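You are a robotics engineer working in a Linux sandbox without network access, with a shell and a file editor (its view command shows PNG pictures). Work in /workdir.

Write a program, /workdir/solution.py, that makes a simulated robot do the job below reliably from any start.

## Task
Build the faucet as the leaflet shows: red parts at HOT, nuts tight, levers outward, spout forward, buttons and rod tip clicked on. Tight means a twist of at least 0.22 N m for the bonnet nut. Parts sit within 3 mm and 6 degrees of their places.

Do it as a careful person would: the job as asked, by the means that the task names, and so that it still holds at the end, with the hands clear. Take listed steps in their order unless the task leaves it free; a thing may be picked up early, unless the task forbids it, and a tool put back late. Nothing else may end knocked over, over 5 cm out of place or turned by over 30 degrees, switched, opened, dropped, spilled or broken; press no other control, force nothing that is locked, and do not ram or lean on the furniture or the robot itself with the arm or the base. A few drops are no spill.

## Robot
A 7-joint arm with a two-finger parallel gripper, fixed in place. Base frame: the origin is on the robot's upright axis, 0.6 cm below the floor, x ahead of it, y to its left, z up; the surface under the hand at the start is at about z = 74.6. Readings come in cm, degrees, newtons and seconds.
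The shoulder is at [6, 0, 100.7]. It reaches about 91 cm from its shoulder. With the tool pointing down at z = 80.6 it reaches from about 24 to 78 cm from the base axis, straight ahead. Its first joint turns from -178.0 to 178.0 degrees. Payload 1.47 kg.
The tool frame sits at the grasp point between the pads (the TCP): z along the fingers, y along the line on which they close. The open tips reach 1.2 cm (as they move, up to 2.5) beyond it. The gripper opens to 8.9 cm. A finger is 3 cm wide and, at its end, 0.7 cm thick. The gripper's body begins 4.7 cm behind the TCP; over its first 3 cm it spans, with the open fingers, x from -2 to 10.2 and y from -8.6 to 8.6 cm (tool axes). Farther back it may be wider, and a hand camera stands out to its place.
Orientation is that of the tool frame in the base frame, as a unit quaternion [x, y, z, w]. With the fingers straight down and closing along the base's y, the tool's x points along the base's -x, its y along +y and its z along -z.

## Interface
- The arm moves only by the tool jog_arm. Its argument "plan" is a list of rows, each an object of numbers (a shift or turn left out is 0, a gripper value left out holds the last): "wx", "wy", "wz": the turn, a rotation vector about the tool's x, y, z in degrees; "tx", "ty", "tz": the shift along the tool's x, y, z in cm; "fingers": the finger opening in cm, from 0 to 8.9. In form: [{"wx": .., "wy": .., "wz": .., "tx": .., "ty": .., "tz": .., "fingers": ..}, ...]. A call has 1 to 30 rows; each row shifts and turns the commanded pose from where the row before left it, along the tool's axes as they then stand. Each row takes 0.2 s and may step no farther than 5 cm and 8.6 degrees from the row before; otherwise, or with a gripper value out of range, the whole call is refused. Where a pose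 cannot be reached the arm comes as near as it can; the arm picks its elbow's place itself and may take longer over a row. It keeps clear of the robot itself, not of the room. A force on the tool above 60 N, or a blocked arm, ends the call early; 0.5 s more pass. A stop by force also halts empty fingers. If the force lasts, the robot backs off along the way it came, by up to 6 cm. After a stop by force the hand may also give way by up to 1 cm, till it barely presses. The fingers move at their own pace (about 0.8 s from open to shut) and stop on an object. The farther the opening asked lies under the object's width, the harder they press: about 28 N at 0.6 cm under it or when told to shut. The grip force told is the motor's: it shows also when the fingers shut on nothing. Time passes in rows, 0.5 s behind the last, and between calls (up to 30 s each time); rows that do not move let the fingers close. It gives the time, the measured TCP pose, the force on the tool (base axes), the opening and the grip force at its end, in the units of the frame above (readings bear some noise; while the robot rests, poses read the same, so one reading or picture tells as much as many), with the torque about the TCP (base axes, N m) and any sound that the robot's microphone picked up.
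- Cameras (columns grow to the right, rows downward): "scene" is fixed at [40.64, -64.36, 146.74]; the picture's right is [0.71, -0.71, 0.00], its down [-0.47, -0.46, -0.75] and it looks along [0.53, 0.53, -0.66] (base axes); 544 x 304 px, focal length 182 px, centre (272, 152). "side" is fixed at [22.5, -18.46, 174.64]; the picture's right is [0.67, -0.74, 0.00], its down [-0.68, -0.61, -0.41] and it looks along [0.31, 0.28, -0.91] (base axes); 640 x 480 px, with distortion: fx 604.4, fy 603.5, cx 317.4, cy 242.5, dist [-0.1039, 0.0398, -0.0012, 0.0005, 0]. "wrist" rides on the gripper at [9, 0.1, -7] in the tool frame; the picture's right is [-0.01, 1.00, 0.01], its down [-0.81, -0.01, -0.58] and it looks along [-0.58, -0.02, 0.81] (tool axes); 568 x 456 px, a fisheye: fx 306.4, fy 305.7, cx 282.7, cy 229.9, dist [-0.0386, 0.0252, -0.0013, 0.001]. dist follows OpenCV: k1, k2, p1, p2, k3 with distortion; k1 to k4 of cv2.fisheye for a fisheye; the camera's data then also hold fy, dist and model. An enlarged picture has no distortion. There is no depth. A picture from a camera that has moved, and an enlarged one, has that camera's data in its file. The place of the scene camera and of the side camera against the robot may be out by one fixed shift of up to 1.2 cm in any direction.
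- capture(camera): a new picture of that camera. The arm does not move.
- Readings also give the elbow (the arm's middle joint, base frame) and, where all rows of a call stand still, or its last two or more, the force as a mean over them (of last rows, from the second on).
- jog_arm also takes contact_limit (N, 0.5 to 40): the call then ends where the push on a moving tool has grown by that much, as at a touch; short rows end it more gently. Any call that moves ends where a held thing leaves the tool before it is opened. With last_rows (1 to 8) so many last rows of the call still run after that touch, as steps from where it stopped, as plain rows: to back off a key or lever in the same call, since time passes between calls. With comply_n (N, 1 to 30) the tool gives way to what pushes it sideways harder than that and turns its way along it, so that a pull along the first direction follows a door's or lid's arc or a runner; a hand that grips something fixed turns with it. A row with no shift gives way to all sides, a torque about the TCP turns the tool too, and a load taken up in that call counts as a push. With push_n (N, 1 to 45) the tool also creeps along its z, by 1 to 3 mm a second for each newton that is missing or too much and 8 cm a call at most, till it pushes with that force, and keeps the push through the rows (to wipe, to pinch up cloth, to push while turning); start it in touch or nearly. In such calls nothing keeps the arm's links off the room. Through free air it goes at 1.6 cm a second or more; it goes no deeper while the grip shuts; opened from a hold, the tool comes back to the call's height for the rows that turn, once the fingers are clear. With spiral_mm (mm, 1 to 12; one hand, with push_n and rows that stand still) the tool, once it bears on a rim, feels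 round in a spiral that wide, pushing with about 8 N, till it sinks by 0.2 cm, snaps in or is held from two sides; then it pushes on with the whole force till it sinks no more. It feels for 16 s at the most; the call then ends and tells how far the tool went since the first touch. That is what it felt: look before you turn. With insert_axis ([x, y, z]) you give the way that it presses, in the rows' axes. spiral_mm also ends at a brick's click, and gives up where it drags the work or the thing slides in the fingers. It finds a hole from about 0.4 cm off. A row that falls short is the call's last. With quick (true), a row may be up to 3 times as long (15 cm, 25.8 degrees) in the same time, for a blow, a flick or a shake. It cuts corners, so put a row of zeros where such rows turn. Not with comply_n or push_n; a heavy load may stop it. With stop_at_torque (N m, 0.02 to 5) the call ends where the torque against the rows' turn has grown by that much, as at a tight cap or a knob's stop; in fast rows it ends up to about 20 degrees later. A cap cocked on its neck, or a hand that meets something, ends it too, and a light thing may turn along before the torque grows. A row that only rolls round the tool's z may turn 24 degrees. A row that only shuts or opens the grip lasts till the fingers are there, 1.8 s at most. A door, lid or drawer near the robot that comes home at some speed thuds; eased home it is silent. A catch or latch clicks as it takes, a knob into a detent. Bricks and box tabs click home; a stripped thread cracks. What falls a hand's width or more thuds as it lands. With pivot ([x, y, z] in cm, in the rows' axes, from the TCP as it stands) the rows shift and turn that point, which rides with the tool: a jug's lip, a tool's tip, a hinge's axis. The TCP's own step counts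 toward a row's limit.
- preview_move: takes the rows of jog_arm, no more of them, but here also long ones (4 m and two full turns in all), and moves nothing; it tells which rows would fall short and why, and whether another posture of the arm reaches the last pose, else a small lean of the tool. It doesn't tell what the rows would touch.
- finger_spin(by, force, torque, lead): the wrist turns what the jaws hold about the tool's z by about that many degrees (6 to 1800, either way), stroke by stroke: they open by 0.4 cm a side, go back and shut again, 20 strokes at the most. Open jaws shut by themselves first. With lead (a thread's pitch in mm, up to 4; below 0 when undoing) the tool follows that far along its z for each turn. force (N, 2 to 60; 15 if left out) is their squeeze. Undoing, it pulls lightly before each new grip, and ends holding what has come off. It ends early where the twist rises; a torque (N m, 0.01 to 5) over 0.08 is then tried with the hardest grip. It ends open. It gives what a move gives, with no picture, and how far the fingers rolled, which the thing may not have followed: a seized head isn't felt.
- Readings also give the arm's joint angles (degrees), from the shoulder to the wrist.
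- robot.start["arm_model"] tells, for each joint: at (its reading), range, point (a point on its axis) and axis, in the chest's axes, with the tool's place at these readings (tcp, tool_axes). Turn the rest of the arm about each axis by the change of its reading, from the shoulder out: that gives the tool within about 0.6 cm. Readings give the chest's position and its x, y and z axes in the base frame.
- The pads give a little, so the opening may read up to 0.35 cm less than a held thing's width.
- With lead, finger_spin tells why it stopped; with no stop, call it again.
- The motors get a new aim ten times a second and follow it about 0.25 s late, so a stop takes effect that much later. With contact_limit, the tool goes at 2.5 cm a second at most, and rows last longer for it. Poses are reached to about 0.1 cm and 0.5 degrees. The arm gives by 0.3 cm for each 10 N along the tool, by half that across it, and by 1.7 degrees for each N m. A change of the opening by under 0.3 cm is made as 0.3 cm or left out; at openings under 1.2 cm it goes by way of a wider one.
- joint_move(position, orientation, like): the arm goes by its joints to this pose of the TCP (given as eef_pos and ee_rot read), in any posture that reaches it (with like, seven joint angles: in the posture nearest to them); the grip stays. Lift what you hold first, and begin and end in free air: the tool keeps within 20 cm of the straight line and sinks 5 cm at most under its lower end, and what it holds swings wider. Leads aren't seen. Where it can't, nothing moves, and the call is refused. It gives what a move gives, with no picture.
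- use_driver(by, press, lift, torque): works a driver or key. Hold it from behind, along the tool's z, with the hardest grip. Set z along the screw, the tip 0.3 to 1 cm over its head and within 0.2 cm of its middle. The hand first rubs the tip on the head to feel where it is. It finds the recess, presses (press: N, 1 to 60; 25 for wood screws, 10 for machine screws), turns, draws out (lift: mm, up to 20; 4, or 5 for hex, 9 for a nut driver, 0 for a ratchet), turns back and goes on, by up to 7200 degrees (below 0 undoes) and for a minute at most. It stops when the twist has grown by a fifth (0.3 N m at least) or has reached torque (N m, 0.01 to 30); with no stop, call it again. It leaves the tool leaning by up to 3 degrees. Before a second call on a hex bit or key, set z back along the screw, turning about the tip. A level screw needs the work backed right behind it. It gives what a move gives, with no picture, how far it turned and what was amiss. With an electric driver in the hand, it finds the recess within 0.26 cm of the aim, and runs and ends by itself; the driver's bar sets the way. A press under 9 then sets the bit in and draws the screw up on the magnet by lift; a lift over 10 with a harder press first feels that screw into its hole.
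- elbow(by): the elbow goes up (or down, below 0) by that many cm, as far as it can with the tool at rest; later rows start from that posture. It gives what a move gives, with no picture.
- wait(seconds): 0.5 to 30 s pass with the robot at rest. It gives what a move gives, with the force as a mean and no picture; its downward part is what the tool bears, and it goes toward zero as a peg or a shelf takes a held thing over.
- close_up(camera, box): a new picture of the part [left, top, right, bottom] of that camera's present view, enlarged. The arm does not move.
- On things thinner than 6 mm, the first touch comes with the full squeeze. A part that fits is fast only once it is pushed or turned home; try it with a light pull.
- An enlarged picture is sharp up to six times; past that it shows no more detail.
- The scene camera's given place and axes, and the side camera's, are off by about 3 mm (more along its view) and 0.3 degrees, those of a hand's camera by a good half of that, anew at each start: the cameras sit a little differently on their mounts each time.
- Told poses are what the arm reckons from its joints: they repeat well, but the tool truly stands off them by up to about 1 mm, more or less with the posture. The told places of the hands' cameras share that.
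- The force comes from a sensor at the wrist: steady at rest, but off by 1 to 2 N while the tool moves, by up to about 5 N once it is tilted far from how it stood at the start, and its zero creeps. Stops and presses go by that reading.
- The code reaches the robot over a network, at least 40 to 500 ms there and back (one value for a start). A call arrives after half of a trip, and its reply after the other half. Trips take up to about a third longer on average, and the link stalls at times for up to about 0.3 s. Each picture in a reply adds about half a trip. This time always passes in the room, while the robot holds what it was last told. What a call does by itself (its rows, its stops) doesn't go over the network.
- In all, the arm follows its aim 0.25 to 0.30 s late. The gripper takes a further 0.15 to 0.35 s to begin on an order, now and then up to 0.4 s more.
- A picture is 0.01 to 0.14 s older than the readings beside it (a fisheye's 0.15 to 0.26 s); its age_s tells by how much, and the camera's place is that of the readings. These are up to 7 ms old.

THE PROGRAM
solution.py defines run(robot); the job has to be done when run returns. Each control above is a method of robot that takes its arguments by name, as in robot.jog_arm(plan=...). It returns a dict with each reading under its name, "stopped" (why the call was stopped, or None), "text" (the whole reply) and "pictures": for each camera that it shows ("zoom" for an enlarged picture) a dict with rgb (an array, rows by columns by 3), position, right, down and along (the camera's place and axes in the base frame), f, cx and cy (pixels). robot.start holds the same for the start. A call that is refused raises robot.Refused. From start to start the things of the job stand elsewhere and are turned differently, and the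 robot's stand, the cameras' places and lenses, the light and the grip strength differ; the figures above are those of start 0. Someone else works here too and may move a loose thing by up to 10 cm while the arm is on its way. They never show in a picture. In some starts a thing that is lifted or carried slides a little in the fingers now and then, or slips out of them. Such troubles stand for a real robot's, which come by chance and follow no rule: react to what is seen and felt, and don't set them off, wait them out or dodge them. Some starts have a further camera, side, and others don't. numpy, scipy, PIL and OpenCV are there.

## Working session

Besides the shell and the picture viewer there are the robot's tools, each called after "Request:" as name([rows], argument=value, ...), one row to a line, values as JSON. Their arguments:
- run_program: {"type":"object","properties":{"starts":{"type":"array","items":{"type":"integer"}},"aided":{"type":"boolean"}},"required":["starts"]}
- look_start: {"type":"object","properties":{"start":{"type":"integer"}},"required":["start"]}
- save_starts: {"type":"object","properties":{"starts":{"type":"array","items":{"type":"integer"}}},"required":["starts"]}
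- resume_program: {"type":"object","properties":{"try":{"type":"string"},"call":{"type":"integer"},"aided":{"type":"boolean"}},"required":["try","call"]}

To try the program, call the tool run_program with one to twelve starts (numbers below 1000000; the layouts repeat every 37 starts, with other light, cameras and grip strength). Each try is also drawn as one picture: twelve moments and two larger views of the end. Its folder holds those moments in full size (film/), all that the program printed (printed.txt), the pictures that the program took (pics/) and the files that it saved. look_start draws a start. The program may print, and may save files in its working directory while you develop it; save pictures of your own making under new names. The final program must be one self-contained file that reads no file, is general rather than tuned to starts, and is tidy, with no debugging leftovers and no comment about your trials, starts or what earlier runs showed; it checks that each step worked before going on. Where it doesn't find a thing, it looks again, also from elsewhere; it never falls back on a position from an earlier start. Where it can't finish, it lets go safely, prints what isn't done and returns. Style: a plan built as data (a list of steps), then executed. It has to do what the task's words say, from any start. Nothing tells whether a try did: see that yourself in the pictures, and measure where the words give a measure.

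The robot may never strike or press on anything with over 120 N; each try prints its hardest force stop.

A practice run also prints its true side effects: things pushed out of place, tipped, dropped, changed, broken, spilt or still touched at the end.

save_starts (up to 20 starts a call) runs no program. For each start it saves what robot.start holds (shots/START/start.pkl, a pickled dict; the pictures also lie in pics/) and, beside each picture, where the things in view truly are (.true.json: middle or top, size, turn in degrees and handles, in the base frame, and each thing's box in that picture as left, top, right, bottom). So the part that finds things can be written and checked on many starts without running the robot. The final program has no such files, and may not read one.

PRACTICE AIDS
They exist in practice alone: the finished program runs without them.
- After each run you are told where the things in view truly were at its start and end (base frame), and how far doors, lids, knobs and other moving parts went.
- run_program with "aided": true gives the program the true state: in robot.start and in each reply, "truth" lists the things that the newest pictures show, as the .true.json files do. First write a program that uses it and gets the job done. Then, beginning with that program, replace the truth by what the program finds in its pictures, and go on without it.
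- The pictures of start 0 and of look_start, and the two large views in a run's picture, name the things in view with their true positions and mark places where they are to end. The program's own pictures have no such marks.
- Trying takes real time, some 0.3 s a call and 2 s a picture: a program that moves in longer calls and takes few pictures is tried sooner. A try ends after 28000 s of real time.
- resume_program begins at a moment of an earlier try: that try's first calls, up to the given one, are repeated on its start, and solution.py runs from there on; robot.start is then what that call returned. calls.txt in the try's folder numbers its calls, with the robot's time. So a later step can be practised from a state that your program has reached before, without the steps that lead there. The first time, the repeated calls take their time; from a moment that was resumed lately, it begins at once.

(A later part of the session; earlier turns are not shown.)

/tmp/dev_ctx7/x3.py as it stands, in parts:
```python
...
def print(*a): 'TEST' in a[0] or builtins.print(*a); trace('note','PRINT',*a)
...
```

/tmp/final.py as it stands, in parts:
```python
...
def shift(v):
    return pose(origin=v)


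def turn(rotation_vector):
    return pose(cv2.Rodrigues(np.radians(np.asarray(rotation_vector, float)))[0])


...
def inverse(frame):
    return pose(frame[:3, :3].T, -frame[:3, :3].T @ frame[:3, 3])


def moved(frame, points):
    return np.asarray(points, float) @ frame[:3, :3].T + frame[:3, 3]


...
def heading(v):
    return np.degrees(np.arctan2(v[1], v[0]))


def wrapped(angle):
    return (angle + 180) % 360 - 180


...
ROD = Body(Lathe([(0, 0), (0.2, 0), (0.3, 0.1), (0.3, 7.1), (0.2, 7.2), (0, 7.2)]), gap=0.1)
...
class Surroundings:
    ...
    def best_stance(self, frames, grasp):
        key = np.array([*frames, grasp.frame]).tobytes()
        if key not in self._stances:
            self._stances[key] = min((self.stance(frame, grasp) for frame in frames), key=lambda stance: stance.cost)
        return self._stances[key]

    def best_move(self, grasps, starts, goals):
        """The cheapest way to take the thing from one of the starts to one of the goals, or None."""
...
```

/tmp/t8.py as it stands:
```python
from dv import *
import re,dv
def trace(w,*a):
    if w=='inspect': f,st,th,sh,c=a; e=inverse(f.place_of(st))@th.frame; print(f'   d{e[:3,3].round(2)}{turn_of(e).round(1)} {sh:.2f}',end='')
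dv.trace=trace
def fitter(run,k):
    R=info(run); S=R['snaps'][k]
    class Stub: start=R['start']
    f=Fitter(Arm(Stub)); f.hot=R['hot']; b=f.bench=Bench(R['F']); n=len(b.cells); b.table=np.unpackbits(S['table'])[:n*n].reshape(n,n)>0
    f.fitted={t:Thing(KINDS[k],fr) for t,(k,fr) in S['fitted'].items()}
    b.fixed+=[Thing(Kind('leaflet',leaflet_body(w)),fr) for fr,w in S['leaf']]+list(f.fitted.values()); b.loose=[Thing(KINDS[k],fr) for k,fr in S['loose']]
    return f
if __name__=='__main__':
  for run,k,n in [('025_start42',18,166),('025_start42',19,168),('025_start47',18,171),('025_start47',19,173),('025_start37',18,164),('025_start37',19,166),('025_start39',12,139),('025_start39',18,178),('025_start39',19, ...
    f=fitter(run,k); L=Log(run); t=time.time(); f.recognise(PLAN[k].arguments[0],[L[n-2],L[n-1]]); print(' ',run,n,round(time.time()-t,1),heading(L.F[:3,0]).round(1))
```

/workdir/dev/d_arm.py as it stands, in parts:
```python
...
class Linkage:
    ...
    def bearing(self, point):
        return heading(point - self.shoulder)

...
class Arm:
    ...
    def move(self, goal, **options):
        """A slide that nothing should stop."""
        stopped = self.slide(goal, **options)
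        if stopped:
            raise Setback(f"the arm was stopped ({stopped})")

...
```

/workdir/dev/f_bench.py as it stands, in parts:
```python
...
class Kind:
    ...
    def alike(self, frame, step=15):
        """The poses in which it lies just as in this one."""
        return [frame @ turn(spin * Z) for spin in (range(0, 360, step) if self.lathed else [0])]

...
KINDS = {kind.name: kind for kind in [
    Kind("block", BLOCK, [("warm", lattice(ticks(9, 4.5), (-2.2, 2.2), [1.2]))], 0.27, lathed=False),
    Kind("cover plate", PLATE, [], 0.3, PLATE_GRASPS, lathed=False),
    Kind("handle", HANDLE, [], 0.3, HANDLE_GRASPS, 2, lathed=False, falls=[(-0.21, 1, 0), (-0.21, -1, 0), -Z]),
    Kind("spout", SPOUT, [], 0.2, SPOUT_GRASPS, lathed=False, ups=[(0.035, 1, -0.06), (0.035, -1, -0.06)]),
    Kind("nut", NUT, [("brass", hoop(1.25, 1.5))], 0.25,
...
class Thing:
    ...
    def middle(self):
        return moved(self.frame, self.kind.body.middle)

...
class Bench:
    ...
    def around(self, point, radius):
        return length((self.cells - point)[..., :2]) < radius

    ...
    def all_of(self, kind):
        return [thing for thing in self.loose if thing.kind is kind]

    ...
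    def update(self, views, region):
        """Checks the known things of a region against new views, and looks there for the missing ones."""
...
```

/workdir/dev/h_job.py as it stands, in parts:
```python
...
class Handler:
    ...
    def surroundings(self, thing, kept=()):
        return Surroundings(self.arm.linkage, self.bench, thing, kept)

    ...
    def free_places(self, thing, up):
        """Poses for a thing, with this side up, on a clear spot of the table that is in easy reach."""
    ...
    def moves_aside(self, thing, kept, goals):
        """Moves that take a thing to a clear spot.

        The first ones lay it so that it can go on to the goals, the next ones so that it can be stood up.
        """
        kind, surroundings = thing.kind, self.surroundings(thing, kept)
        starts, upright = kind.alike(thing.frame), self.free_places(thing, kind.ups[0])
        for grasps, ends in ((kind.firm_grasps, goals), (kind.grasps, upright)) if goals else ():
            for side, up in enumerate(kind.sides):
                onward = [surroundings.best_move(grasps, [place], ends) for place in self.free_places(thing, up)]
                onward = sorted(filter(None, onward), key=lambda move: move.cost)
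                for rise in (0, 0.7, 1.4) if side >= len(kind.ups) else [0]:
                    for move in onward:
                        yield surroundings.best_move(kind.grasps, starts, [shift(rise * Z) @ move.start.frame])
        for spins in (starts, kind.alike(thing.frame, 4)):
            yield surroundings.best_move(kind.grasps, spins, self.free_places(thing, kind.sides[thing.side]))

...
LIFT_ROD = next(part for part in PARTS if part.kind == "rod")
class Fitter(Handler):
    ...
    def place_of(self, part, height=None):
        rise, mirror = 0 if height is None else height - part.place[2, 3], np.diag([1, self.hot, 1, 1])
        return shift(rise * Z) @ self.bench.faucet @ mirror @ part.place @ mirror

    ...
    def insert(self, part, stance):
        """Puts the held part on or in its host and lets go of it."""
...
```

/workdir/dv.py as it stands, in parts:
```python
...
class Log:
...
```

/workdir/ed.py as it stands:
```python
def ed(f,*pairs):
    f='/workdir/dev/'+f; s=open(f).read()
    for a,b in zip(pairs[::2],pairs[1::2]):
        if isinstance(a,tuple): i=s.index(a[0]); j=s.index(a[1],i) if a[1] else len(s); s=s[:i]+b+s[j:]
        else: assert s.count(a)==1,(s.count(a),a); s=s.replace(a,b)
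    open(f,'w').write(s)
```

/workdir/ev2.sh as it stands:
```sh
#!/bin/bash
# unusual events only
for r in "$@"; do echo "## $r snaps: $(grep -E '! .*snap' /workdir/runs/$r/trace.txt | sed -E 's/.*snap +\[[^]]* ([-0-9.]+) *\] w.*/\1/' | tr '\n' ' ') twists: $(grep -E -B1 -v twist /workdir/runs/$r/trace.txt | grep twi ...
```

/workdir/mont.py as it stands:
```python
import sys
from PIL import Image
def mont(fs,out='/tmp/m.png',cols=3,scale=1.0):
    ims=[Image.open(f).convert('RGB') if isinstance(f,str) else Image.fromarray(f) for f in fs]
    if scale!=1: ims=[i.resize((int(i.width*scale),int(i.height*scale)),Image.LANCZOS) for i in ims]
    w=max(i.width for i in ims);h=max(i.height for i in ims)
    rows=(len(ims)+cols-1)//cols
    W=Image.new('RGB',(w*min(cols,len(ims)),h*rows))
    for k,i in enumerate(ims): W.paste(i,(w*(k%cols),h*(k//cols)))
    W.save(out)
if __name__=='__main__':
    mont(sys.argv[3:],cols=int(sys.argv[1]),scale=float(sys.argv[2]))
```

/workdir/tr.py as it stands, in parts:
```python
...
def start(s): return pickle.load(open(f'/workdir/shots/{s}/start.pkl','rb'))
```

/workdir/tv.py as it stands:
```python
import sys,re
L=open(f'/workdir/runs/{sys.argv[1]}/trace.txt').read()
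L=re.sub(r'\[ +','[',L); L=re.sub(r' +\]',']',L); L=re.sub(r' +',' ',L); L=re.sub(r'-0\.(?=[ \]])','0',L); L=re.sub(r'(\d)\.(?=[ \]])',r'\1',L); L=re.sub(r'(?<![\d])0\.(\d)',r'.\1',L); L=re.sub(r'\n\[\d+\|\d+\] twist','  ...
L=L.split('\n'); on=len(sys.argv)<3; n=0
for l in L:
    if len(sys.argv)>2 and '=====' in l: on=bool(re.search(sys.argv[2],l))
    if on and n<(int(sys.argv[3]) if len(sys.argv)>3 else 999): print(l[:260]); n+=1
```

Request:
run_program(starts=[51,55,56,57,59,60,87])

```text
start 51: the program ran to its end; ended at 1619 s after 1315 calls; force stops 0; side effects: none; picture: runs/046_start51/film.png
truly, at the start (base frame, cm): cover plate middle [36.9, 2.1, 75.9], turned 114.0 degrees; valve seat middle [42.6, -22.0, 75.7], turned 122.0 degrees; hot cartridge middle [68.0, 1.9, 77.3], turned -175.0 degrees; faucet handle middle [62.4, 22.6, 78.1], turned 95.0 degrees; valve seat middle [41.6, -11.2, 75.7], turned 52.0 degrees; cold cartridge middle [47.6, -28.5, 77.3], turned 56.0 degrees; faucet handle middle [35.1, 37.6, 78.1], turned -17.0 degrees; spout ring middle [33.4, 16.3, 75.4], turned -6.0 degrees; spout middle [61.2, -35.6, 76.3], turned -11.0 degrees; lift rod middle [62.5, -14.4, 79.8], turned -43.0 degrees; bonnet nut middle [41.2, -25.9, 75.8], turned 65.0 degrees; hot index button middle [32.9, -14.7, 75.8], turned 160.0 degrees; bonnet nut middle [46.5, 20.2, 75.8], turned -23.0 degrees; cold index button middle [52.9, 20.2, 75.8], turned 30.0 degrees; lift rod tip middle [44.5, 26.1, 75.9], turned -51.0 degrees
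truly, at the end (base frame, cm): cover plate middle [49.6, 6.2, 78.9], turned -85.0 degrees; valve seat middle [49.3, 1.1, 79.9], turned -141.0 degrees; hot cartridge middle [48.5, 11.2, 83.0], turned -125.0 degrees; faucet handle middle [48.3, 13.8, 83.0], turned 95.0 degrees; valve seat middle [48.5, 11.2, 79.9], turned 87.0 degrees; cold cartridge middle [49.4, 1.1, 83.0], turned 90.0 degrees; faucet handle middle [49.6, -1.5, 83.0], turned -86.0 degrees; spout ring middle [48.9, 6.1, 80.2], turned -2.0 degrees; spout middle [44.9, 5.8, 86.7], turned -86.0 degrees; lift rod middle [51.5, 6.4, 81.6], turned -25.0 degrees; bonnet nut middle [49.3, 1.1, 82.2], turned 129.0 degrees; hot index button middle [48.5, 11.3, 86.3], turned -120.0 degrees; bonnet nut middle [48.5, 11.2, 82.2], turned -105.0 degrees; cold index button middle [49.4, 1.0, 86.3], turned -39.0 degrees; lift rod tip middle [51.6, 6.4, 85.1], turned -46.0 degrees; parts block middle [60.4, -14.8, 76.8], turned -65.0 degrees
done

start 55: the program ran to its end; ended at 1698 s after 1336 calls; force stops 0; side effects: none; picture: runs/046_start55/film.png
truly, at the start (base frame, cm): cover plate middle [33.6, 12.9, 74.1], turned -61.0 degrees; valve seat middle [28.7, -17.5, 73.9], turned -58.0 degrees; hot cartridge middle [66.5, -13.3, 75.6], turned -138.0 degrees; faucet handle middle [47.4, 39.2, 76.4], turned -101.0 degrees; valve seat middle [42.1, -7.3, 73.9], turned -114.0 degrees; cold cartridge middle [36.1, -11.4, 75.6], turned 130.0 degrees; faucet handle middle [60.2, 23.7, 76.4], turned 146.0 degrees; spout ring middle [55.5, 9.7, 73.7], turned -63.0 degrees; spout middle [51.9, -24.9, 74.5], turned 11.0 degrees; lift rod middle [55.1, -14.5, 78.0], turned 178.0 degrees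; bonnet nut middle [40.8, -1.9, 74.0], turned -37.0 degrees; hot index button middle [30.3, 39.5, 74.0], turned 94.0 degrees; bonnet nut middle [34.9, 31.3, 74.0], turned -38.0 degrees; cold index button middle [43.1, 31.6, 74.0], turned 107.0 degrees; lift rod tip middle [55.8, 40.6, 74.1], turned 133.0 degrees
truly, at the end (base frame, cm): cover plate middle [45.8, 11.1, 77.1], turned -86.0 degrees; valve seat middle [45.5, 6.0, 78.1], turned -4.0 degrees; hot cartridge middle [44.8, 16.2, 81.3], turned -105.0 degrees; faucet handle middle [45.7, 3.5, 81.2], turned -86.0 degrees; valve seat middle [44.7, 16.2, 78.1], turned -82.0 degrees; cold cartridge middle [45.5, 6.0, 81.3], turned 149.0 degrees; faucet handle middle [44.6, 18.7, 81.3], turned 94.0 degrees; spout ring middle [45.1, 11.1, 78.5], turned -91.0 degrees; spout middle [41.1, 10.8, 85.0], turned -86.0 degrees; lift rod middle [47.7, 11.2, 79.8], turned -163.0 degrees; bonnet nut middle [45.5, 6.0, 80.4], turned 87.0 degrees; hot index button middle [44.8, 16.2, 84.6], turned 83.0 degrees; bonnet nut middle [44.8, 16.1, 80.4], turned -49.0 degrees; cold index button middle [45.5, 5.9, 84.6], turned 21.0 degrees; lift rod tip middle [47.7, 11.2, 83.3], turned 122.0 degrees; parts block middle [54.6, -9.5, 75.1], turned -84.0 degrees
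done

start 56: the program ran to its end; ended at 1756 s after 1456 calls; force stops 0; side effects: none; picture: runs/046_start56/film.png
truly, at the start (base frame, cm): cover plate middle [33.7, 31.5, 74.7], turned 129.0 degrees; valve seat middle [51.8, 13.7, 74.5], turned 36.0 degrees; hot cartridge middle [46.8, 22.4, 76.2], turned 30.0 degrees; faucet handle middle [34.4, 59.6, 76.9], turned -107.0 degrees; valve seat middle [19.9, 35.0, 74.5], turned -35.0 degrees; cold cartridge middle [49.4, 44.3, 76.2], turned 68.0 degrees; faucet handle middle [18.9, 56.5, 76.9], turned -133.0 degrees; spout ring middle [53.5, 46.5, 74.2], turned 134.0 degrees; spout middle [77.5, 10.4, 75.1], turned 63.0 degrees; lift rod middle [67.2, 16.1, 78.6], turned 2.0 degrees; bonnet nut middle [23.9, 44.4, 74.6], turned 140.0 degrees; hot index button middle [40.0, 15.7, 74.6], turned -28.0 degrees; bonnet nut middle [36.1, 20.2, 74.6], turned 135.0 degrees; cold index button middle [18.5, 44.8, 74.6], turned -165.0 degrees; lift rod tip middle [32.1, 42.7, 74.7], turned -3.0 degrees
truly, at the end (base frame, cm): cover plate middle [44.6, 37.8, 77.7], turned -46.0 degrees; valve seat middle [47.7, 33.8, 78.7], turned 20.0 degrees; hot cartridge middle [40.6, 41.1, 81.8], turned 44.0 degrees; faucet handle middle [38.8, 43.0, 81.8], turned 133.0 degrees; valve seat middle [40.6, 41.1, 78.7], turned -66.0 degrees; cold cartridge middle [47.7, 33.8, 81.8], turned 66.0 degrees; faucet handle middle [49.4, 31.9, 81.8], turned -46.0 degrees; spout ring middle [44.1, 37.4, 79.0], turned 131.0 degrees; spout middle [41.2, 34.6, 85.6], turned -46.0 degrees; lift rod middle [46.0, 39.2, 80.4], turned 31.0 degrees; bonnet nut middle [40.6, 41.1, 81.0], turned 151.0 degrees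; hot index button middle [40.5, 41.1, 85.1], turned 16.0 degrees; bonnet nut middle [47.6, 33.7, 81.0], turned -170.0 degrees; cold index button middle [47.7, 33.8, 85.1], turned 119.0 degrees; lift rod tip middle [46.0, 39.2, 83.9], turned -49.0 degrees; parts block middle [63.8, 18.1, 75.7], turned -30.0 degrees
COLD seat: the seat is no longer where it was
done

start 57: the program ran to its end; ended at 2948 s after 2326 calls; force stops 1, the hardest at 60 N; side effects: none; picture: runs/046_start57/film.png
truly, at the start (base frame, cm): cover plate middle [61.9, 13.8, 74.4], turned -114.0 degrees; valve seat middle [55.3, 38.1, 74.2], turned 10.0 degrees; hot cartridge middle [37.7, 3.0, 75.9], turned 48.0 degrees; faucet handle middle [46.0, 38.5, 76.7], turned -19.0 degrees; valve seat middle [37.3, 9.6, 74.2], turned -11.0 degrees; cold cartridge middle [62.9, -17.5, 75.9], turned -136.0 degrees; faucet handle middle [32.5, 39.2, 76.7], turned 139.0 degrees; spout ring middle [60.1, -6.4, 74.0], turned -63.0 degrees; spout middle [46.0, -29.7, 74.8], turned 62.0 degrees; lift rod middle [45.0, -21.8, 78.3], turned -80.0 degrees; bonnet nut middle [29.3, 14.9, 74.3], turned 140.0 degrees; hot index button middle [36.3, -20.0, 74.3], turned -94.0 degrees; bonnet nut middle [35.2, 30.9, 74.3], turned -143.0 degrees; cold index button middle [30.7, -2.0, 74.3], turned -97.0 degrees; lift rod tip middle [31.3, -10.9, 74.4], turned 128.0 degrees; parts block middle [44.3, -19.4, 75.4], turned -80.0 degrees
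truly, at the end (base frame, cm): cover plate middle [45.3, 7.9, 77.4], turned -86.0 degrees; valve seat middle [45.1, 2.8, 78.4], turned -30.0 degrees; hot cartridge middle [44.3, 13.0, 81.6], turned 67.0 degrees; faucet handle middle [44.1, 15.6, 81.6], turned 95.0 degrees; valve seat middle [44.3, 13.0, 78.4], turned 9.0 degrees; cold cartridge middle [45.1, 2.8, 81.6], turned -117.0 degrees; faucet handle middle [45.3, 0.2, 81.6], turned -86.0 degrees; spout ring middle [44.7, 7.9, 78.8], turned -29.0 degrees; spout middle [40.7, 7.5, 85.3], turned -85.0 degrees; lift rod middle [47.3, 8.1, 80.1], turned 156.0 degrees; bonnet nut middle [44.3, 13.0, 80.7], turned -170.0 degrees; hot index button middle [44.3, 13.0, 84.9], turned -29.0 degrees; bonnet nut middle [45.1, 2.8, 80.7], turned 176.0 degrees; cold index button middle [45.1, 2.8, 84.9], turned -122.0 degrees; lift rod tip middle [47.3, 8.1, 83.6], turned -154.0 degrees; parts block middle [44.6, -19.0, 75.4], turned -79.0 degrees
lift rod: it does not go on
lift rod: the rod is no longer where it was
rod tip: it does not catch on this end of the rod
done

start 59: the program ran to its end; ended at 2299 s after 1857 calls; force stops 0; side effects: none; picture: runs/046_start59/film.png
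truly, at the start (base frame, cm): cover plate middle [21.3, 34.6, 75.1], turned 125.0 degrees; valve seat middle [53.6, 17.0, 74.9], turned 153.0 degrees; hot cartridge middle [40.4, 26.8, 76.5], turned -141.0 degrees; faucet handle middle [35.1, 49.8, 77.3], turned -158.0 degrees; valve seat middle [34.0, 26.1, 74.9], turned -5.0 degrees; cold cartridge middle [29.9, 14.5, 76.5], turned -9.0 degrees; faucet handle middle [12.6, 62.9, 77.3], turned 167.0 degrees; spout ring middle [12.6, 54.0, 74.6], turned 76.0 degrees; spout middle [73.6, 44.7, 75.5], turned 72.0 degrees; lift rod middle [61.9, 23.4, 79.0], turned 172.0 degrees; bonnet nut middle [37.5, 59.0, 75.0], turned 39.0 degrees; hot index button middle [49.6, 24.4, 75.0], turned -26.0 degrees; bonnet nut middle [29.4, 63.3, 75.0], turned -49.0 degrees; cold index button middle [17.2, 53.1, 75.0], turned 20.0 degrees; lift rod tip middle [35.4, 18.7, 75.1], turned 68.0 degrees
truly, at the end (base frame, cm): cover plate middle [33.1, 41.8, 78.1], turned -47.0 degrees; valve seat middle [36.0, 37.6, 79.1], turned -161.0 degrees; hot cartridge middle [29.1, 45.1, 82.2], turned -131.0 degrees; faucet handle middle [37.8, 35.7, 82.2], turned -48.0 degrees; valve seat middle [29.1, 45.0, 79.1], turned 6.0 degrees; cold cartridge middle [36.1, 37.6, 82.2], turned 20.0 degrees; faucet handle middle [27.3, 46.9, 82.2], turned 134.0 degrees; spout ring middle [32.5, 41.4, 79.4], turned -2.0 degrees; spout middle [29.7, 38.5, 85.9], turned -45.0 degrees; lift rod middle [34.4, 43.1, 80.8], turned -174.0 degrees; bonnet nut middle [29.1, 45.0, 81.4], turned 28.0 degrees; hot index button middle [29.0, 45.1, 85.5], turned -126.0 degrees; bonnet nut middle [36.0, 37.6, 81.4], turned -50.0 degrees; cold index button middle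 [36.1, 37.6, 85.5], turned -102.0 degrees; lift rod tip middle [34.4, 43.1, 84.3], turned 65.0 degrees; parts block middle [59.4, 28.1, 76.0], turned -60.0 degrees
cover plate: the handle is no longer where it was
cover plate: the part slipped out of the fingers
HOT button: the part slipped out of the fingers
HOT button: the red button is no longer where it was
done

start 60: the program ran to its end; ended at 1719 s after 1306 calls; force stops 0; side effects: none; picture: runs/046_start60/film.png
truly, at the start (base frame, cm): cover plate middle [25.7, 25.0, 74.3], turned 123.0 degrees; valve seat middle [48.9, 0.4, 74.1], turned 33.0 degrees; hot cartridge middle [61.6, 23.1, 77.0], turned -49.0 degrees; faucet handle middle [47.9, 40.4, 76.6], turned -117.0 degrees; valve seat middle [37.1, 8.2, 74.1], turned 42.0 degrees; cold cartridge middle [47.0, 21.5, 75.8], turned 88.0 degrees; faucet handle middle [27.4, 55.6, 76.6], turned 68.0 degrees; spout ring middle [41.3, 17.6, 73.9], turned -73.0 degrees; spout middle [65.0, 7.8, 74.8], turned -175.0 degrees; lift rod middle [67.6, 14.6, 78.2], turned 110.0 degrees; bonnet nut middle [22.7, 61.4, 74.2], turned -66.0 degrees; hot index button middle [49.4, 4.6, 74.2], turned 168.0 degrees; bonnet nut middle [29.8, 48.9, 74.2], turned -128.0 degrees; cold index button middle [39.7, 13.8, 74.2], turned 18.0 degrees; lift rod tip middle [19.2, 49.5, 74.3], turned -166.0 degrees
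truly, at the end (base frame, cm): cover plate middle [39.7, 34.3, 77.3], turned -50.0 degrees; valve seat middle [42.5, 30.0, 78.3], turned 28.0 degrees; hot cartridge middle [35.8, 37.8, 81.5], turned -24.0 degrees; faucet handle middle [34.1, 39.7, 81.4], turned 131.0 degrees; valve seat middle [35.8, 37.8, 78.3], turned 95.0 degrees; cold cartridge middle [42.5, 30.0, 81.5], turned 99.0 degrees; faucet handle middle [44.1, 28.1, 81.4], turned -49.0 degrees; spout ring middle [39.1, 33.9, 78.7], turned -64.0 degrees; spout middle [36.1, 31.3, 85.2], turned -50.0 degrees; lift rod middle [41.1, 35.6, 80.0], turned 138.0 degrees; bonnet nut middle [42.5, 30.0, 80.6], turned 149.0 degrees; hot index button middle [35.8, 37.8, 84.8], turned -121.0 degrees; bonnet nut middle [35.8, 37.8, 80.6], turned -151.0 degrees; cold index button middle [42.5, 30.0, 84.8], turned -1.0 degrees; lift rod tip middle [41.1, 35.6, 83.6], turned 100.0 degrees; parts block middle [68.6, 18.0, 75.3], turned -54.0 degrees
done

start 87: the program ran to its end; ended at 1865 s after 1402 calls; force stops 0; side effects: none; picture: runs/046_start87/film.png
truly, at the start (base frame, cm): cover plate middle [15.8, 58.0, 74.9], turned -28.0 degrees; valve seat middle [44.9, 10.7, 74.7], turned -120.0 degrees; hot cartridge middle [38.4, 21.6, 75.0], turned 77.0 degrees; faucet handle middle [61.0, 36.0, 77.1], turned -99.0 degrees; valve seat middle [48.7, 71.3, 74.7], turned 73.0 degrees; cold cartridge middle [47.0, 15.2, 76.4], turned -46.0 degrees; faucet handle middle [46.3, 51.9, 77.1], turned -152.0 degrees; spout ring middle [51.1, 18.0, 74.4], turned 90.0 degrees; spout middle [81.7, 7.3, 75.3], turned 99.0 degrees; lift rod middle [71.2, 15.8, 78.8], turned 156.0 degrees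; bonnet nut middle [28.4, 35.9, 74.8], turned -51.0 degrees; hot index button middle [63.4, 11.9, 74.8], turned -86.0 degrees; bonnet nut middle [31.1, 45.5, 74.8], turned 102.0 degrees; cold index button middle [53.2, 23.9, 74.8], turned 23.0 degrees; lift rod tip middle [37.1, 60.6, 74.9], turned -91.0 degrees
truly, at the end (base frame, cm): cover plate middle [45.7, 37.5, 77.9], turned -48.0 degrees; valve seat middle [41.7, 40.8, 78.9], turned -97.0 degrees; hot cartridge middle [41.8, 40.8, 82.0], turned -125.0 degrees; faucet handle middle [50.3, 31.3, 82.0], turned -48.0 degrees; valve seat middle [48.6, 33.2, 78.9], turned 55.0 degrees; cold cartridge middle [48.6, 33.3, 82.0], turned -19.0 degrees; faucet handle middle [40.1, 42.7, 82.0], turned 132.0 degrees; spout ring middle [45.2, 37.0, 79.2], turned 116.0 degrees; spout middle [42.1, 34.4, 85.8], turned -51.0 degrees; lift rod middle [47.1, 38.7, 80.6], turned -177.0 degrees; bonnet nut middle [48.6, 33.2, 81.2], turned -29.0 degrees; hot index button middle [41.8, 40.9, 85.3], turned -29.0 degrees; bonnet nut middle [41.8, 40.8, 81.2], turned 111.0 degrees; cold index button middle [48.6, 33.2, 85.3], turned 125.0 degrees; lift rod tip middle [47.1, 38.7, 84.1], turned -124.0 degrees; parts block middle [70.2, 19.0, 75.9], turned -51.0 degrees
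done
```

```bash
cd /workdir; ./ev2.sh 046_start{51,55,56,57,59,60,87}; python3 tv.py 046_start57 'lift rod' 40 | cut -c1-150
```

```text
## 046_start51 snaps: 30. 15.7 21.  twists: 0.40 0.33 
## 046_start55 snaps: 30.6 17.7 18.1  twists: 0.36 0.27 
[117] straighten
## 046_start56 snaps: 21.3 38.1 28.2  twists: 0.33 0.43 
[44] P COLD seat: the seat is no longer where it was
[90] search rod
[145] straighten
## 046_start57 snaps: 40. 31.4 28.6  twists: 0.31 0.35 
[53] ! jog_arm stopped in row 1: the force on the tool passed its limit at [-3.6 -1.3 2.1] w 1.48 before [-4.2 -.2 45.5]
[83] search rod
[122] P lift rod: it does not go on
[160] P lift rod: the rod is no longer where it was
[196] P rod tip: it does not catch on this end of the rod
## 046_start59 snaps: 18.2 7.5 10.5  twists: 0.28 0.28 
[28] P cover plate: the handle is no longer where it was
[35] ! jog_arm stopped in row 4: the held thing left the tool; the commande [.4 -.4 -.5] w 3.16 before [.15 -.76 .03] [.
[35] P cover plate: the part slipped out of the fingers
[143] search handle
[209] ! joint_move the held thing left the tool; the commanded pose is now the [.1 .6 -1.1] w .0 before [.1 .9 -1] [-.04
[209] P HOT button: the part slipped out of the fingers
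[217] P HOT button: the red button is no longer where it was
[228] spiral left .11 at[-.15 5.22 7.76] F[4 6 11]
## 046_start60 snaps: 5.3 -0.1 11.1  twists: 0.36 0.29 
[142] spiral left -.17 at[-.03 5.1 7.48] F[-2 -2 10]
## 046_start87 snaps: 27.5 6. 10.  twists: 0.28 0.29 
[83|668] ===== 8 lift rod 932.9 948 99
[83|668] search rod
[86|685] joint_move refused
[86|687] joint_move refused
[101|753] search rod
[104|768] search rod
[106|778] take spout sc.42 s0 @[-1.4 -37.4 -1.7] cost .6+.3+.0 lean90 to[27 -41 -1] []
[107|784] sighted spout d[-.04 -.08 .08] .52 
[108|790] sighted spout d[-.02 -.02 .05] .49 
[109|808] hold kept[0 .02 .03][-.2 -.4 -.4] .55 slid[.01 .03 .03][0 -.4 -.4] .55
[114|839] take rod sc.28 s0 @[-1.6 -29.5 1.8] cost .0+.0+.0 lean0 to[3 0 0] []
[115|844] sighted rod d[.05 -.08 0] .18 
[116|847] sighted rod d[-.02 .02 0] .25 
[117|864] hold kept[-.02 0 -.03][0 0 0] .32 slid[-.07 .01 -.02][-.1 -.3 0] .33
[118|866] host posts d[0 0 0] .52
[118|871] sunk left 1.68 at[2.64 .04 1.68] F[-1 0 9]
[119|877] hold kept[0 -.04 0][.3 0 0] .29 slid[-.01 -.05 .01][.4 -.1 0] .29
[120|879] host posts d[0 0 0] .52
[120|884] sunk left 1.69 at[2.68 0 1.69] F[-1 0 9]
[121|891] hold kept[.01 .02 0][-.1 0 0] .31 slid[.04 .02 -.01][-.2 .2 0] .32
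[122|893] host posts d[-.02 .01 0] .53
[122|901] sunk left 1.69 at[2.65 -.01 1.69] F[-1 -1 7]
[122|905] PRINT lift rod: it does not go on
[123|923] hold kept[-.02 -.01 .01][.1 -.1 0] .30 slid[-.03 -.02 .01][.1 -.2 0] .30
[125|941] inspect d[0 0 0][2.7 2.6 -4.3] .07 col1.00
[125|941] inspect d[0 0 0][2.7 2.6 -4.3] .07 col1.00
[129|958] take rod sc.46 s1 @[-.6 -54.1 -2.8] cost 5.0+.0+.0 lean90 to[-5 51 -3] []
[130|964] sighted rod d[-.12 -.04 0] .46 
[130|968] ! jog_arm stopped in row 1: the force on the tool changed by as much a [-.5 0 1.5] w 2.11 before [-.2 -1.1 2.4] [-.06 -.11 .13] at [-2 -52 0
[131|970] sighted rod d[-.02 .03 0] .55 
[132|999] hold kept[.03 .02 0][0 0 0] .59 slid[.03 .02 0][0 0 0] .59
[134|1015] take rod sc.39 s1 @[-7.3 47.7 -2.7] cost 5.0+.0+.0 lean90 to[-6 -53 -3] []
[135|1020] sighted rod d[.01 -.09 0] .74 
[135|1025] ! jog_arm stopped in row 1: the force on the tool changed by as much a [-.2 -.1 1.4] w 2.18 before [.6 .8 2.4] [-.05 .04 .07] at [-9 45 0]
[136|1027] sighted rod d[0 -.02 0] .69 
[137|1054] hold kept[0 .04 -.04][0 0 0] .44 slid[0 .04 -.04][0 -.1 0] .44
[139|1070] take rod sc.46 s1 @[-7.1 -49.5 -2.7] cost 5.0+.0+.0 lean90 to[10 -51 -3] []
[140|1075] sighted rod d[-.08 .01 0] .45 
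[140|1080] ! jog_arm stopped in row 1: the force on the tool changed by as much a [-.1 -.2 .1] w 2.18 before [-.3 -.2 -.3] [.04 -.09 .06] at [-8 -47 0
[141|1082] sighted rod d[-.02 -.01 0] .53 
```

```bash
cd /workdir && python3 tv.py 046_start57 'lift rod' 120 | cut -c1-140 | tail -n +41 | grep -v "sighted\|jog_arm stopped"; grep -n "hold" dev/x3.py | cut -c1-260; ./py - <<'E'
from dv import *
L=Log('046_start57')
g=lambda k:np.clip(255*(L[k].rgb/255)**.7,0,255).astype(np.uint8)
mont([g(k) for k in (112,114,115,116,117,120)],cols=3,scale=.7)
E
```

```text
[142|1094] hold kept[0 -.01 .05][0 0 0] .36 slid[0 -.05 .05][0 .1 0] .47
[144|1110] take rod sc.45 s1 @[6.8 -48.5 -2.8] cost 5.0+.0+.0 lean90 to[-6 -56 -3] []
[147|1131] hold kept[-.01 .01 .01][0 0 0] .18 slid[-.01 .16 .38][-.1 .1 0] .41
[149|1149] take rod sc.46 s1 @[-7.3 -52.7 -2.7] cost 5.0+.0+.0 lean90 to[9 -51 -3] []
[152|1168] hold kept[0 .02 -.02][0 0 0] .49 slid[.01 .02 -.03][0 .1 0] .50
[154|1185] take rod sc.46 s1 @[5.7 -48.8 -2.7] cost 5.0+.0+.0 lean90 to[-6 -56 -3] []
[157|1206] hold kept[.01 .04 -.03][0 0 0] .25 slid[-.01 .15 .07][-.1 .1 0] .37
[159|1222] take rod sc.46 s1 @[-7.8 -52.6 -2.8] cost 5.0+.0+.0 lean90 to[8 -51 -3] []
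[160|1227] PRINT lift rod: the rod is no longer where it was
[165|1253] inspect d[0 0 0][2.8 2.5 -4.3] .07 col1.00
[165|1253] inspect d[0 0 0][2.8 2.5 -4.3] .07 col1.00
[167|1262] take rod sc.44 s1 @[0 -48.7 -2.8] cost 5.0+.0+.0 lean90 to[-8 -58 -3] []
[170|1280] hold kept[.03 .02 .01][0 0 0] .25 slid[.03 -.1 .36][.1 0 0] .37
[172|1296] take rod sc.45 s1 @[-9 -54.5 -2.7] cost 5.0+.0+.0 lean90 to[6 -51 -3] []
[175|1313] hold kept[.01 .01 0][0 0 0] .41 slid[.01 0 -.01][0 0 0] .41
[177|1329] take rod sc.48 s1 @[3.3 -49.1 -2.7] cost 5.0+.0+.0 lean90 to[-6 -56 -3] []
[180|1345] hold kept[.01 .03 -.02][0 0 0] .46 slid[.02 .03 -.05][0 0 0] .45
[182|1361] take rod sc.46 s1 @[-8.7 -54.1 -2.8] cost 5.7+.6+3.0 lean90 to[3 0 0] []
[185|1404] hold kept[-.01 -.02 -.03][0 0 0] .44 slid[-.01 -.02 -.03][0 0 0] .44
[186|1406] host posts d[-.05 .05 0] .69
[186|1420] sunk left -.05 at[2.56 .08 -.05] F[0 -1 10]
[188|1436] inspect d[0 0 0][-.6 .4 -4.3] .59 col1.00
4:    if what=='hold': h,k,s,sl,ss=a; out+=f' kept{k[:3,3]-h[:3,3]}{turn_of(k@inverse(h)).round(1)} {s:.2f} slid{sl[:3,3]-h[:3,3]}{turn_of(sl@inverse(h)).round(1)} {ss:.2f}'
```

View /tmp/m.png

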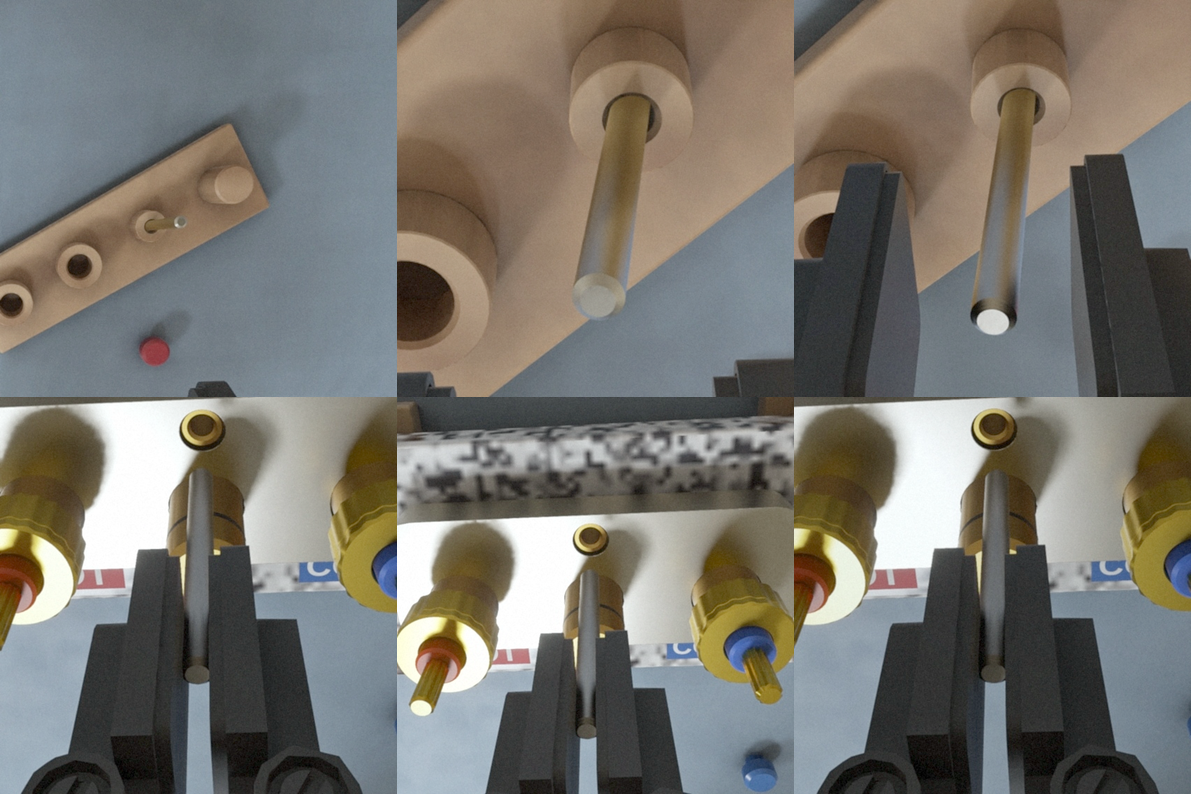

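```bash
cd /workdir && cat /tmp/t14.py; sed -n '40,70p' dv.py; cat > /tmp/t22.py <<'E'
import sys; sys.path.insert(0,'/tmp')
from t8 import *
run='046_start57'; f=fitter(run,8); b=f.bench; L=Log(run); kind=KINDS['rod']; b.upset.add(kind)
b.loose=[t for t in b.loose if t.kind.name not in('spout',)]
goals=kind.alike(f.place_of(LIFT_ROD,0))
for n,p in [(129,(-.6,-54.1)),(134,(-7.3,47.7)),(139,(-7.1,-49.5)),(144,(6.8,-48.5)),(182,(-8.7,-54.1))]:
    spot=moved(b.faucet,[*p,-2.7]); b.loose=[t for t in b.loose if t.kind is not kind]; b.rod_way=Z
    b.update([L[n-2],L[n-1]],b.around(spot,9)); th=b.all_of(kind)[0]
    for flip in (0,1):
        fr=th.frame@shift(2*ROD.middle)@turn(180*X) if flip else th.frame
        S=f.surroundings(th); m=S.best_move(kind.firm_grasps,kind.alike(fr),goals)
        print(n,flip,'z',(th.middle[2]-b.level).round(2),'dir',wrapped(heading(fr[:3,2])-f.arm.linkage.bearing(spot)).round(0),m and (round(m.grasp.cost,1),round(m.start.cost,1),round(m.goal.cost,1)))
S=f.surroundings(th)
for g in kind.firm_grasps:
    st=S.best_stance(goals,g)
    if st.cost<np.inf and g.cost>=5: print(round(g.cost,1),'lean',(np.degrees(np.arctan2(g.frame[0,2],-g.frame[2,2]))).round(0),moved(inverse(g.frame),6.4*Z).round(1),round(st.cost,1))
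E
./py /tmp/t22.py
```

```text
# replay confirm() for every take of the given runs, from scratch (all kinds upset)
import sys; sys.path.insert(0,'/tmp')
from t8 import *
import re,os
for run in sys.argv[2:]:
    T=open(f'/workdir/runs/{run}/trace.txt').read(); L=Log(run); F=L.F
    for sec in T.split('=====')[1:]:
        k=int(sec.split()[0])
        for n,name,sc,s,p in re.findall(r'\[(\d+)\|\d+\] take (.*?) sc([.\d]+) s(\d) @\[(.*?)\]',sec):
            if float(sc)==0 or not re.search(sys.argv[1],name): continue
            f=fitter(run,k); b=f.bench; n=int(n); p=moved(F,np.array(p.split(),float)); kind=KINDS[name]; b.upset.add(kind)
            b.loose=[t for t in b.loose if t.kind is not kind]; t0=time.time()
            b.update([L[n-2],L[n-1]],b.around(p,kind.body.radius+6))
            print(run,n,name,sc,s,'->',[(t.side.item(),round(float(t.score),2),length(t.middle-p).round(1).item()) for t in b.all_of(kind)],f'{time.time()-t0:.0f}s')
    return x
def P6(x): return shift(x[:3])@turn(x[3:6])
SURV={2:'018_start2',**{k:f'019_start{k}' for k in (0,3,4,5,7,8,9,10,11)}}
DECKS={0:77.62,2:76.02,3:76.68,4:76.95,5:77.65,6:76.43,7:77.12,8:77.02,9:76.88,10:76.65,11:76.12}
def info(run): return pickle.load(open(f'/workdir/runs/{run}/info.pkl','rb'))
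NM={'bonnet nut':'nut','cold cartridge':'blue cartridge','hot cartridge':'red cartridge','cold index button':'blue button','hot index button':'red button','cover plate':'plate','faucet handle':'handle','lift rod':'rod','lift rod tip':'rod tip','spout':'spout','spout ring':'ring','valve seat':'seat','parts block':'block'}

def unz(pic): return pic if pic['rgb'].ndim==3 else {**pic,'rgb':cv2.imdecode(pic['rgb'],1)}
def trace(*a): pass
class Log:
    def __init__(s,run): s.L=pickle.load(open(f'/workdir/runs/{run}/log.pkl','rb')); s.I=info(run); s.F=s.I['F']
    def __getitem__(s,i): tag,pic,p,R,w,tr=s.L[i]; return View(unz(pic),s.I['fix'],pose(R,p),w)
    def rgb(s,i): return unz(s.L[i][1])['rgb']
129 0 z 0.28 dir -8.0 (5.7, np.float64(0.0), np.float64(3.0))
129 1 z 0.28 dir 172.0 None
134 0 z 0.27 dir 177.0 None
134 1 z 0.27 dir -3.0 (5.7, np.float64(0.0), np.float64(3.0))
139 0 z 0.34 dir 170.0 None
139 1 z 0.34 dir -10.0 (5.7, np.float64(0.0), np.float64(3.0))
144 0 z 0.25 dir 9.0 (5.7, np.float64(0.0), np.float64(3.0))
144 1 z 0.25 dir -171.0 None
182 0 z 0.22 dir -156.0 (5.7, np.float64(0.6), np.float64(3.0))
182 1 z 0.22 dir 24.0 (5.7, np.float64(0.0), np.float64(3.0))
5.7 lean 90.0 [-0.6 -0.   2.3] 3.0
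5.8 lean 75.0 [ 0.  -0.   2.3] 1.1
6.5 lean 75.0 [-0.6 -0.   2.3] 0.9
6.5 lean 75.0 [ 0.6 -0.   2.3] 1.8
6.5 lean 60.0 [0.  0.  2.3] 0.6
6.5 lean -60.0 [0.  0.  2.3] 1.2
7.2 lean 60.0 [-0.6  0.   2.3] 0.6
7.2 lean 60.0 [0.6 0.  2.3] 0.6
7.2 lean -60.0 [-0.6  0.   2.3] 2.2
7.2 lean -60.0 [0.6 0.  2.3] 0.3
7.2 lean 45.0 [0.  0.  2.3] 0.5
7.2 lean -45.0 [0.  0.  2.3] 0.0
7.9 lean 90.0 [-1.2 -0.   2.3] 1.2
8.0 lean 45.0 [-0.6  0.   2.3] 0.4
8.0 lean 45.0 [0.6 0.  2.3] 0.5
8.0 lean -45.0 [-0.6  0.   2.3] 0.0
8.0 lean -45.0 [0.6 0.  2.3] 0.0
8.6 lean 75.0 [-1.2  0.   2.3] 0.7
8.6 lean 75.0 [ 1.2 -0.   2.3] 2.6
8.6 lean -75.0 [1.2 0.  2.3] 5.0
9.4 lean 60.0 [-1.2  0.   2.3] 0.6
9.4 lean 60.0 [1.2 0.  2.3] 0.6
9.4 lean -60.0 [-1.2  0.   2.3] 3.1
9.4 lean -60.0 [1.2 0.  2.3] 0.0
10.1 lean 45.0 [-1.2  0.   2.3] 0.4
10.1 lean 45.0 [1.2 0.  2.3] 0.6
10.1 lean -45.0 [-1.2  0.   2.3] 0.0
10.1 lean -45.0 [1.2 0.  2.3] 0.0
```

```bash
cd /workdir && ./py - <<'E'
from ed import ed
ed('h_job.py',
"""                onward = [surroundings.best_move(grasps, [place], ends) for place in self.free_places(thing, up)]
                onward = sorted(filter(None, onward), key=lambda move: move.cost)
""","""                places = [kind.alike(place, 180) for place in self.free_places(thing, up)]
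                onward = [surroundings.best_move(grasps, place, ends) for place in places]
                onward = sorted(filter(None, onward), key=lambda move: move.cost)
""",
"""                        yield surroundings.best_move(kind.grasps, starts, [shift(rise * Z) @ move.start.frame])
""","""                        place = kind.alike(shift(rise * Z) @ move.start.frame, 180)
                        yield surroundings.best_move(kind.grasps, starts, place)
""")
E
sed -n '/^def scan/,$p' dev/c_view.py; for r in runs/0{39,40,41,44,46}_*; do echo -n "${r#*start}:"; python3 tv.py ${r#runs/} '8 lift rod' 400 | grep -E "take rod sc.* s0|sighted rod|hold kept|search rod|sunk" | awk '/search/{printf "S"} /take rod/{t=1; printf "%s",$4} t&&/sighted/{printf " %s",$NF} t&&/hold/{match($0,/\] [.0-9]+ slid/); printf " h%s",substr($0,RSTART+2,3)} t&&/sunk/{printf " [%s]",$4; exit}'; echo -n " | "; done
```

```text
def scan(views, body, frame, shifts, slack, screens=()):
    """How well the body's edges fit the views for each of many shifts of its pose."""
    total, count = np.zeros(len(shifts)), np.ones(len(shifts))
    for view in views:
        points, _, normals = view.outline(body, frame, screens, max(body.gap, 1.5 * slack))
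        wanted = slack * view.scale(moved(frame, body.middle))
        maps, pitch = view.responses(min((1, 2, 3, 5, 8, 12), key=lambda s: abs(np.log(s / wanted))))
        sectors = np.round(np.arctan2(normals[:, 1], normals[:, 0]) / np.pi * view.SECTORS).astype(int) % view.SECTORS
        local, slides = moved(inverse(view.frame) @ frame, points), shifts @ view.frame[:3, :3]
        x, y, z = slides.T.astype(np.float32)[:, :, None] + local.T.astype(np.float32)[:, None]
        zoom = np.float32(view.f) / np.maximum(z, 1)
        columns, rows = (np.clip(p * zoom + np.float32(c + 0.5), 0, int(n) - 1).astype(np.int32)
                         for p, c, n in zip((x, y), view.centre, view.size))
        seen = z < view.backdrop[rows, columns]
        total += (maps[sectors, rows * seen // pitch, columns * seen // pitch] * seen).sum(1) / 120
        count += seen.sum(1) + 0.4 * len(points) / len(views)
    return total / count


def colour_match(views, marks, frame, shifts):
    """How well marks, as (colour, points), fit the views for each of many shifts of their frame."""
    match = np.ones(len(shifts))
    for colour, points in marks:
        places = moved(frame, points) + shifts[:, None]
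        seen = [view.uncovered(places) for view in views]
        found = sum((view.tint(colour, places) * s).sum(1) for view, s in zip(views, seen))
        match *= (found / np.maximum(sum(s.sum(1) for s in seen), 1)) ** (1 / len(marks))
    return match


def best_fit(views, body, frames, shifts, slack, screens=(), handicaps=0.0):
    """The best of all the shifts of all the frames."""
    scores = np.array([scan(views, body, frame, shifts, slack, screens) for frame in frames]) - handicaps
    which, where = np.unravel_index(scores.argmax(), scores.shape)
    return shift(shifts[where]) @ frames[which]


def ticks(half, step):
    return np.arange(-round(half / step), round(half / step) + 1) * step


def square(half, step):
    return lattice(ticks(half, step), ticks(half, step), [0])


77:sc.55 .93 .90 h.57 [.03] | 79:sc.51 .96 .94 h.55 [.01] | 80:sc.45 .77 .81 h.35 [-.01] | 81:sc.53 .96 .93 h.52 [-.00] | 82:sc.49 .90 .87 h.47 [-.00] | 83:sc.51 .86 .86 h.53 [-.00] | 84:sc.53 .87 .89 h.51 [-.01] | 12:sc.50 .93 .90 h.49 [.04] | 13:sc.49 .90 .85 h.54 [.01] | 14:sc.53 .87 .87 h.51 [.02] | 15:sc.52 .94 .91 h.42 [-.03] | 16:sc.56 .93 .89 h.50 [-.04] | 17:SSSSSS | 18:sc.54 .96 .93 h.55 [.01] | 19:sc.48 .96 .94 h.56 [.01] | 20:sc.54 .82 .84 h.54 [.02] | 21: | 22:sc.46 .97 .95 h.60 [.01] | 23:sc.46 .89 .84 h.24 [-.03] | 24: | 54:sc.47 .92 .93 h.50 [-.01] | 49:sc.42 .94 .92 h.50 [.02] | 50: | 52:sc.48 .94 .93 h.50 [-.01] | 53:sc.50 .80 .90 h.43 [.03] | 58:sc.49 .94 .92 h.56 [-.03] | 61:sc.51 .96 .94 h.52 [.04] | 85:sc.47 .94 .91 h.54 [.03] | 51:sc.46 .84 .87 h.59 [.01] | 55:sc.45 .95 .95 h.45 [.00] | 56:SSsc.45 .90 .89 h.54 [-.03] | 57:SSSsc.28 .18 .25 h.32 [1.68] | 59:sc.41 .95 .92 h.49 [.03] | 60:sc.52 .88 .84 h.55 [.01] | 87:sc.55 .93 .87 h.50 [.01] | 
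```

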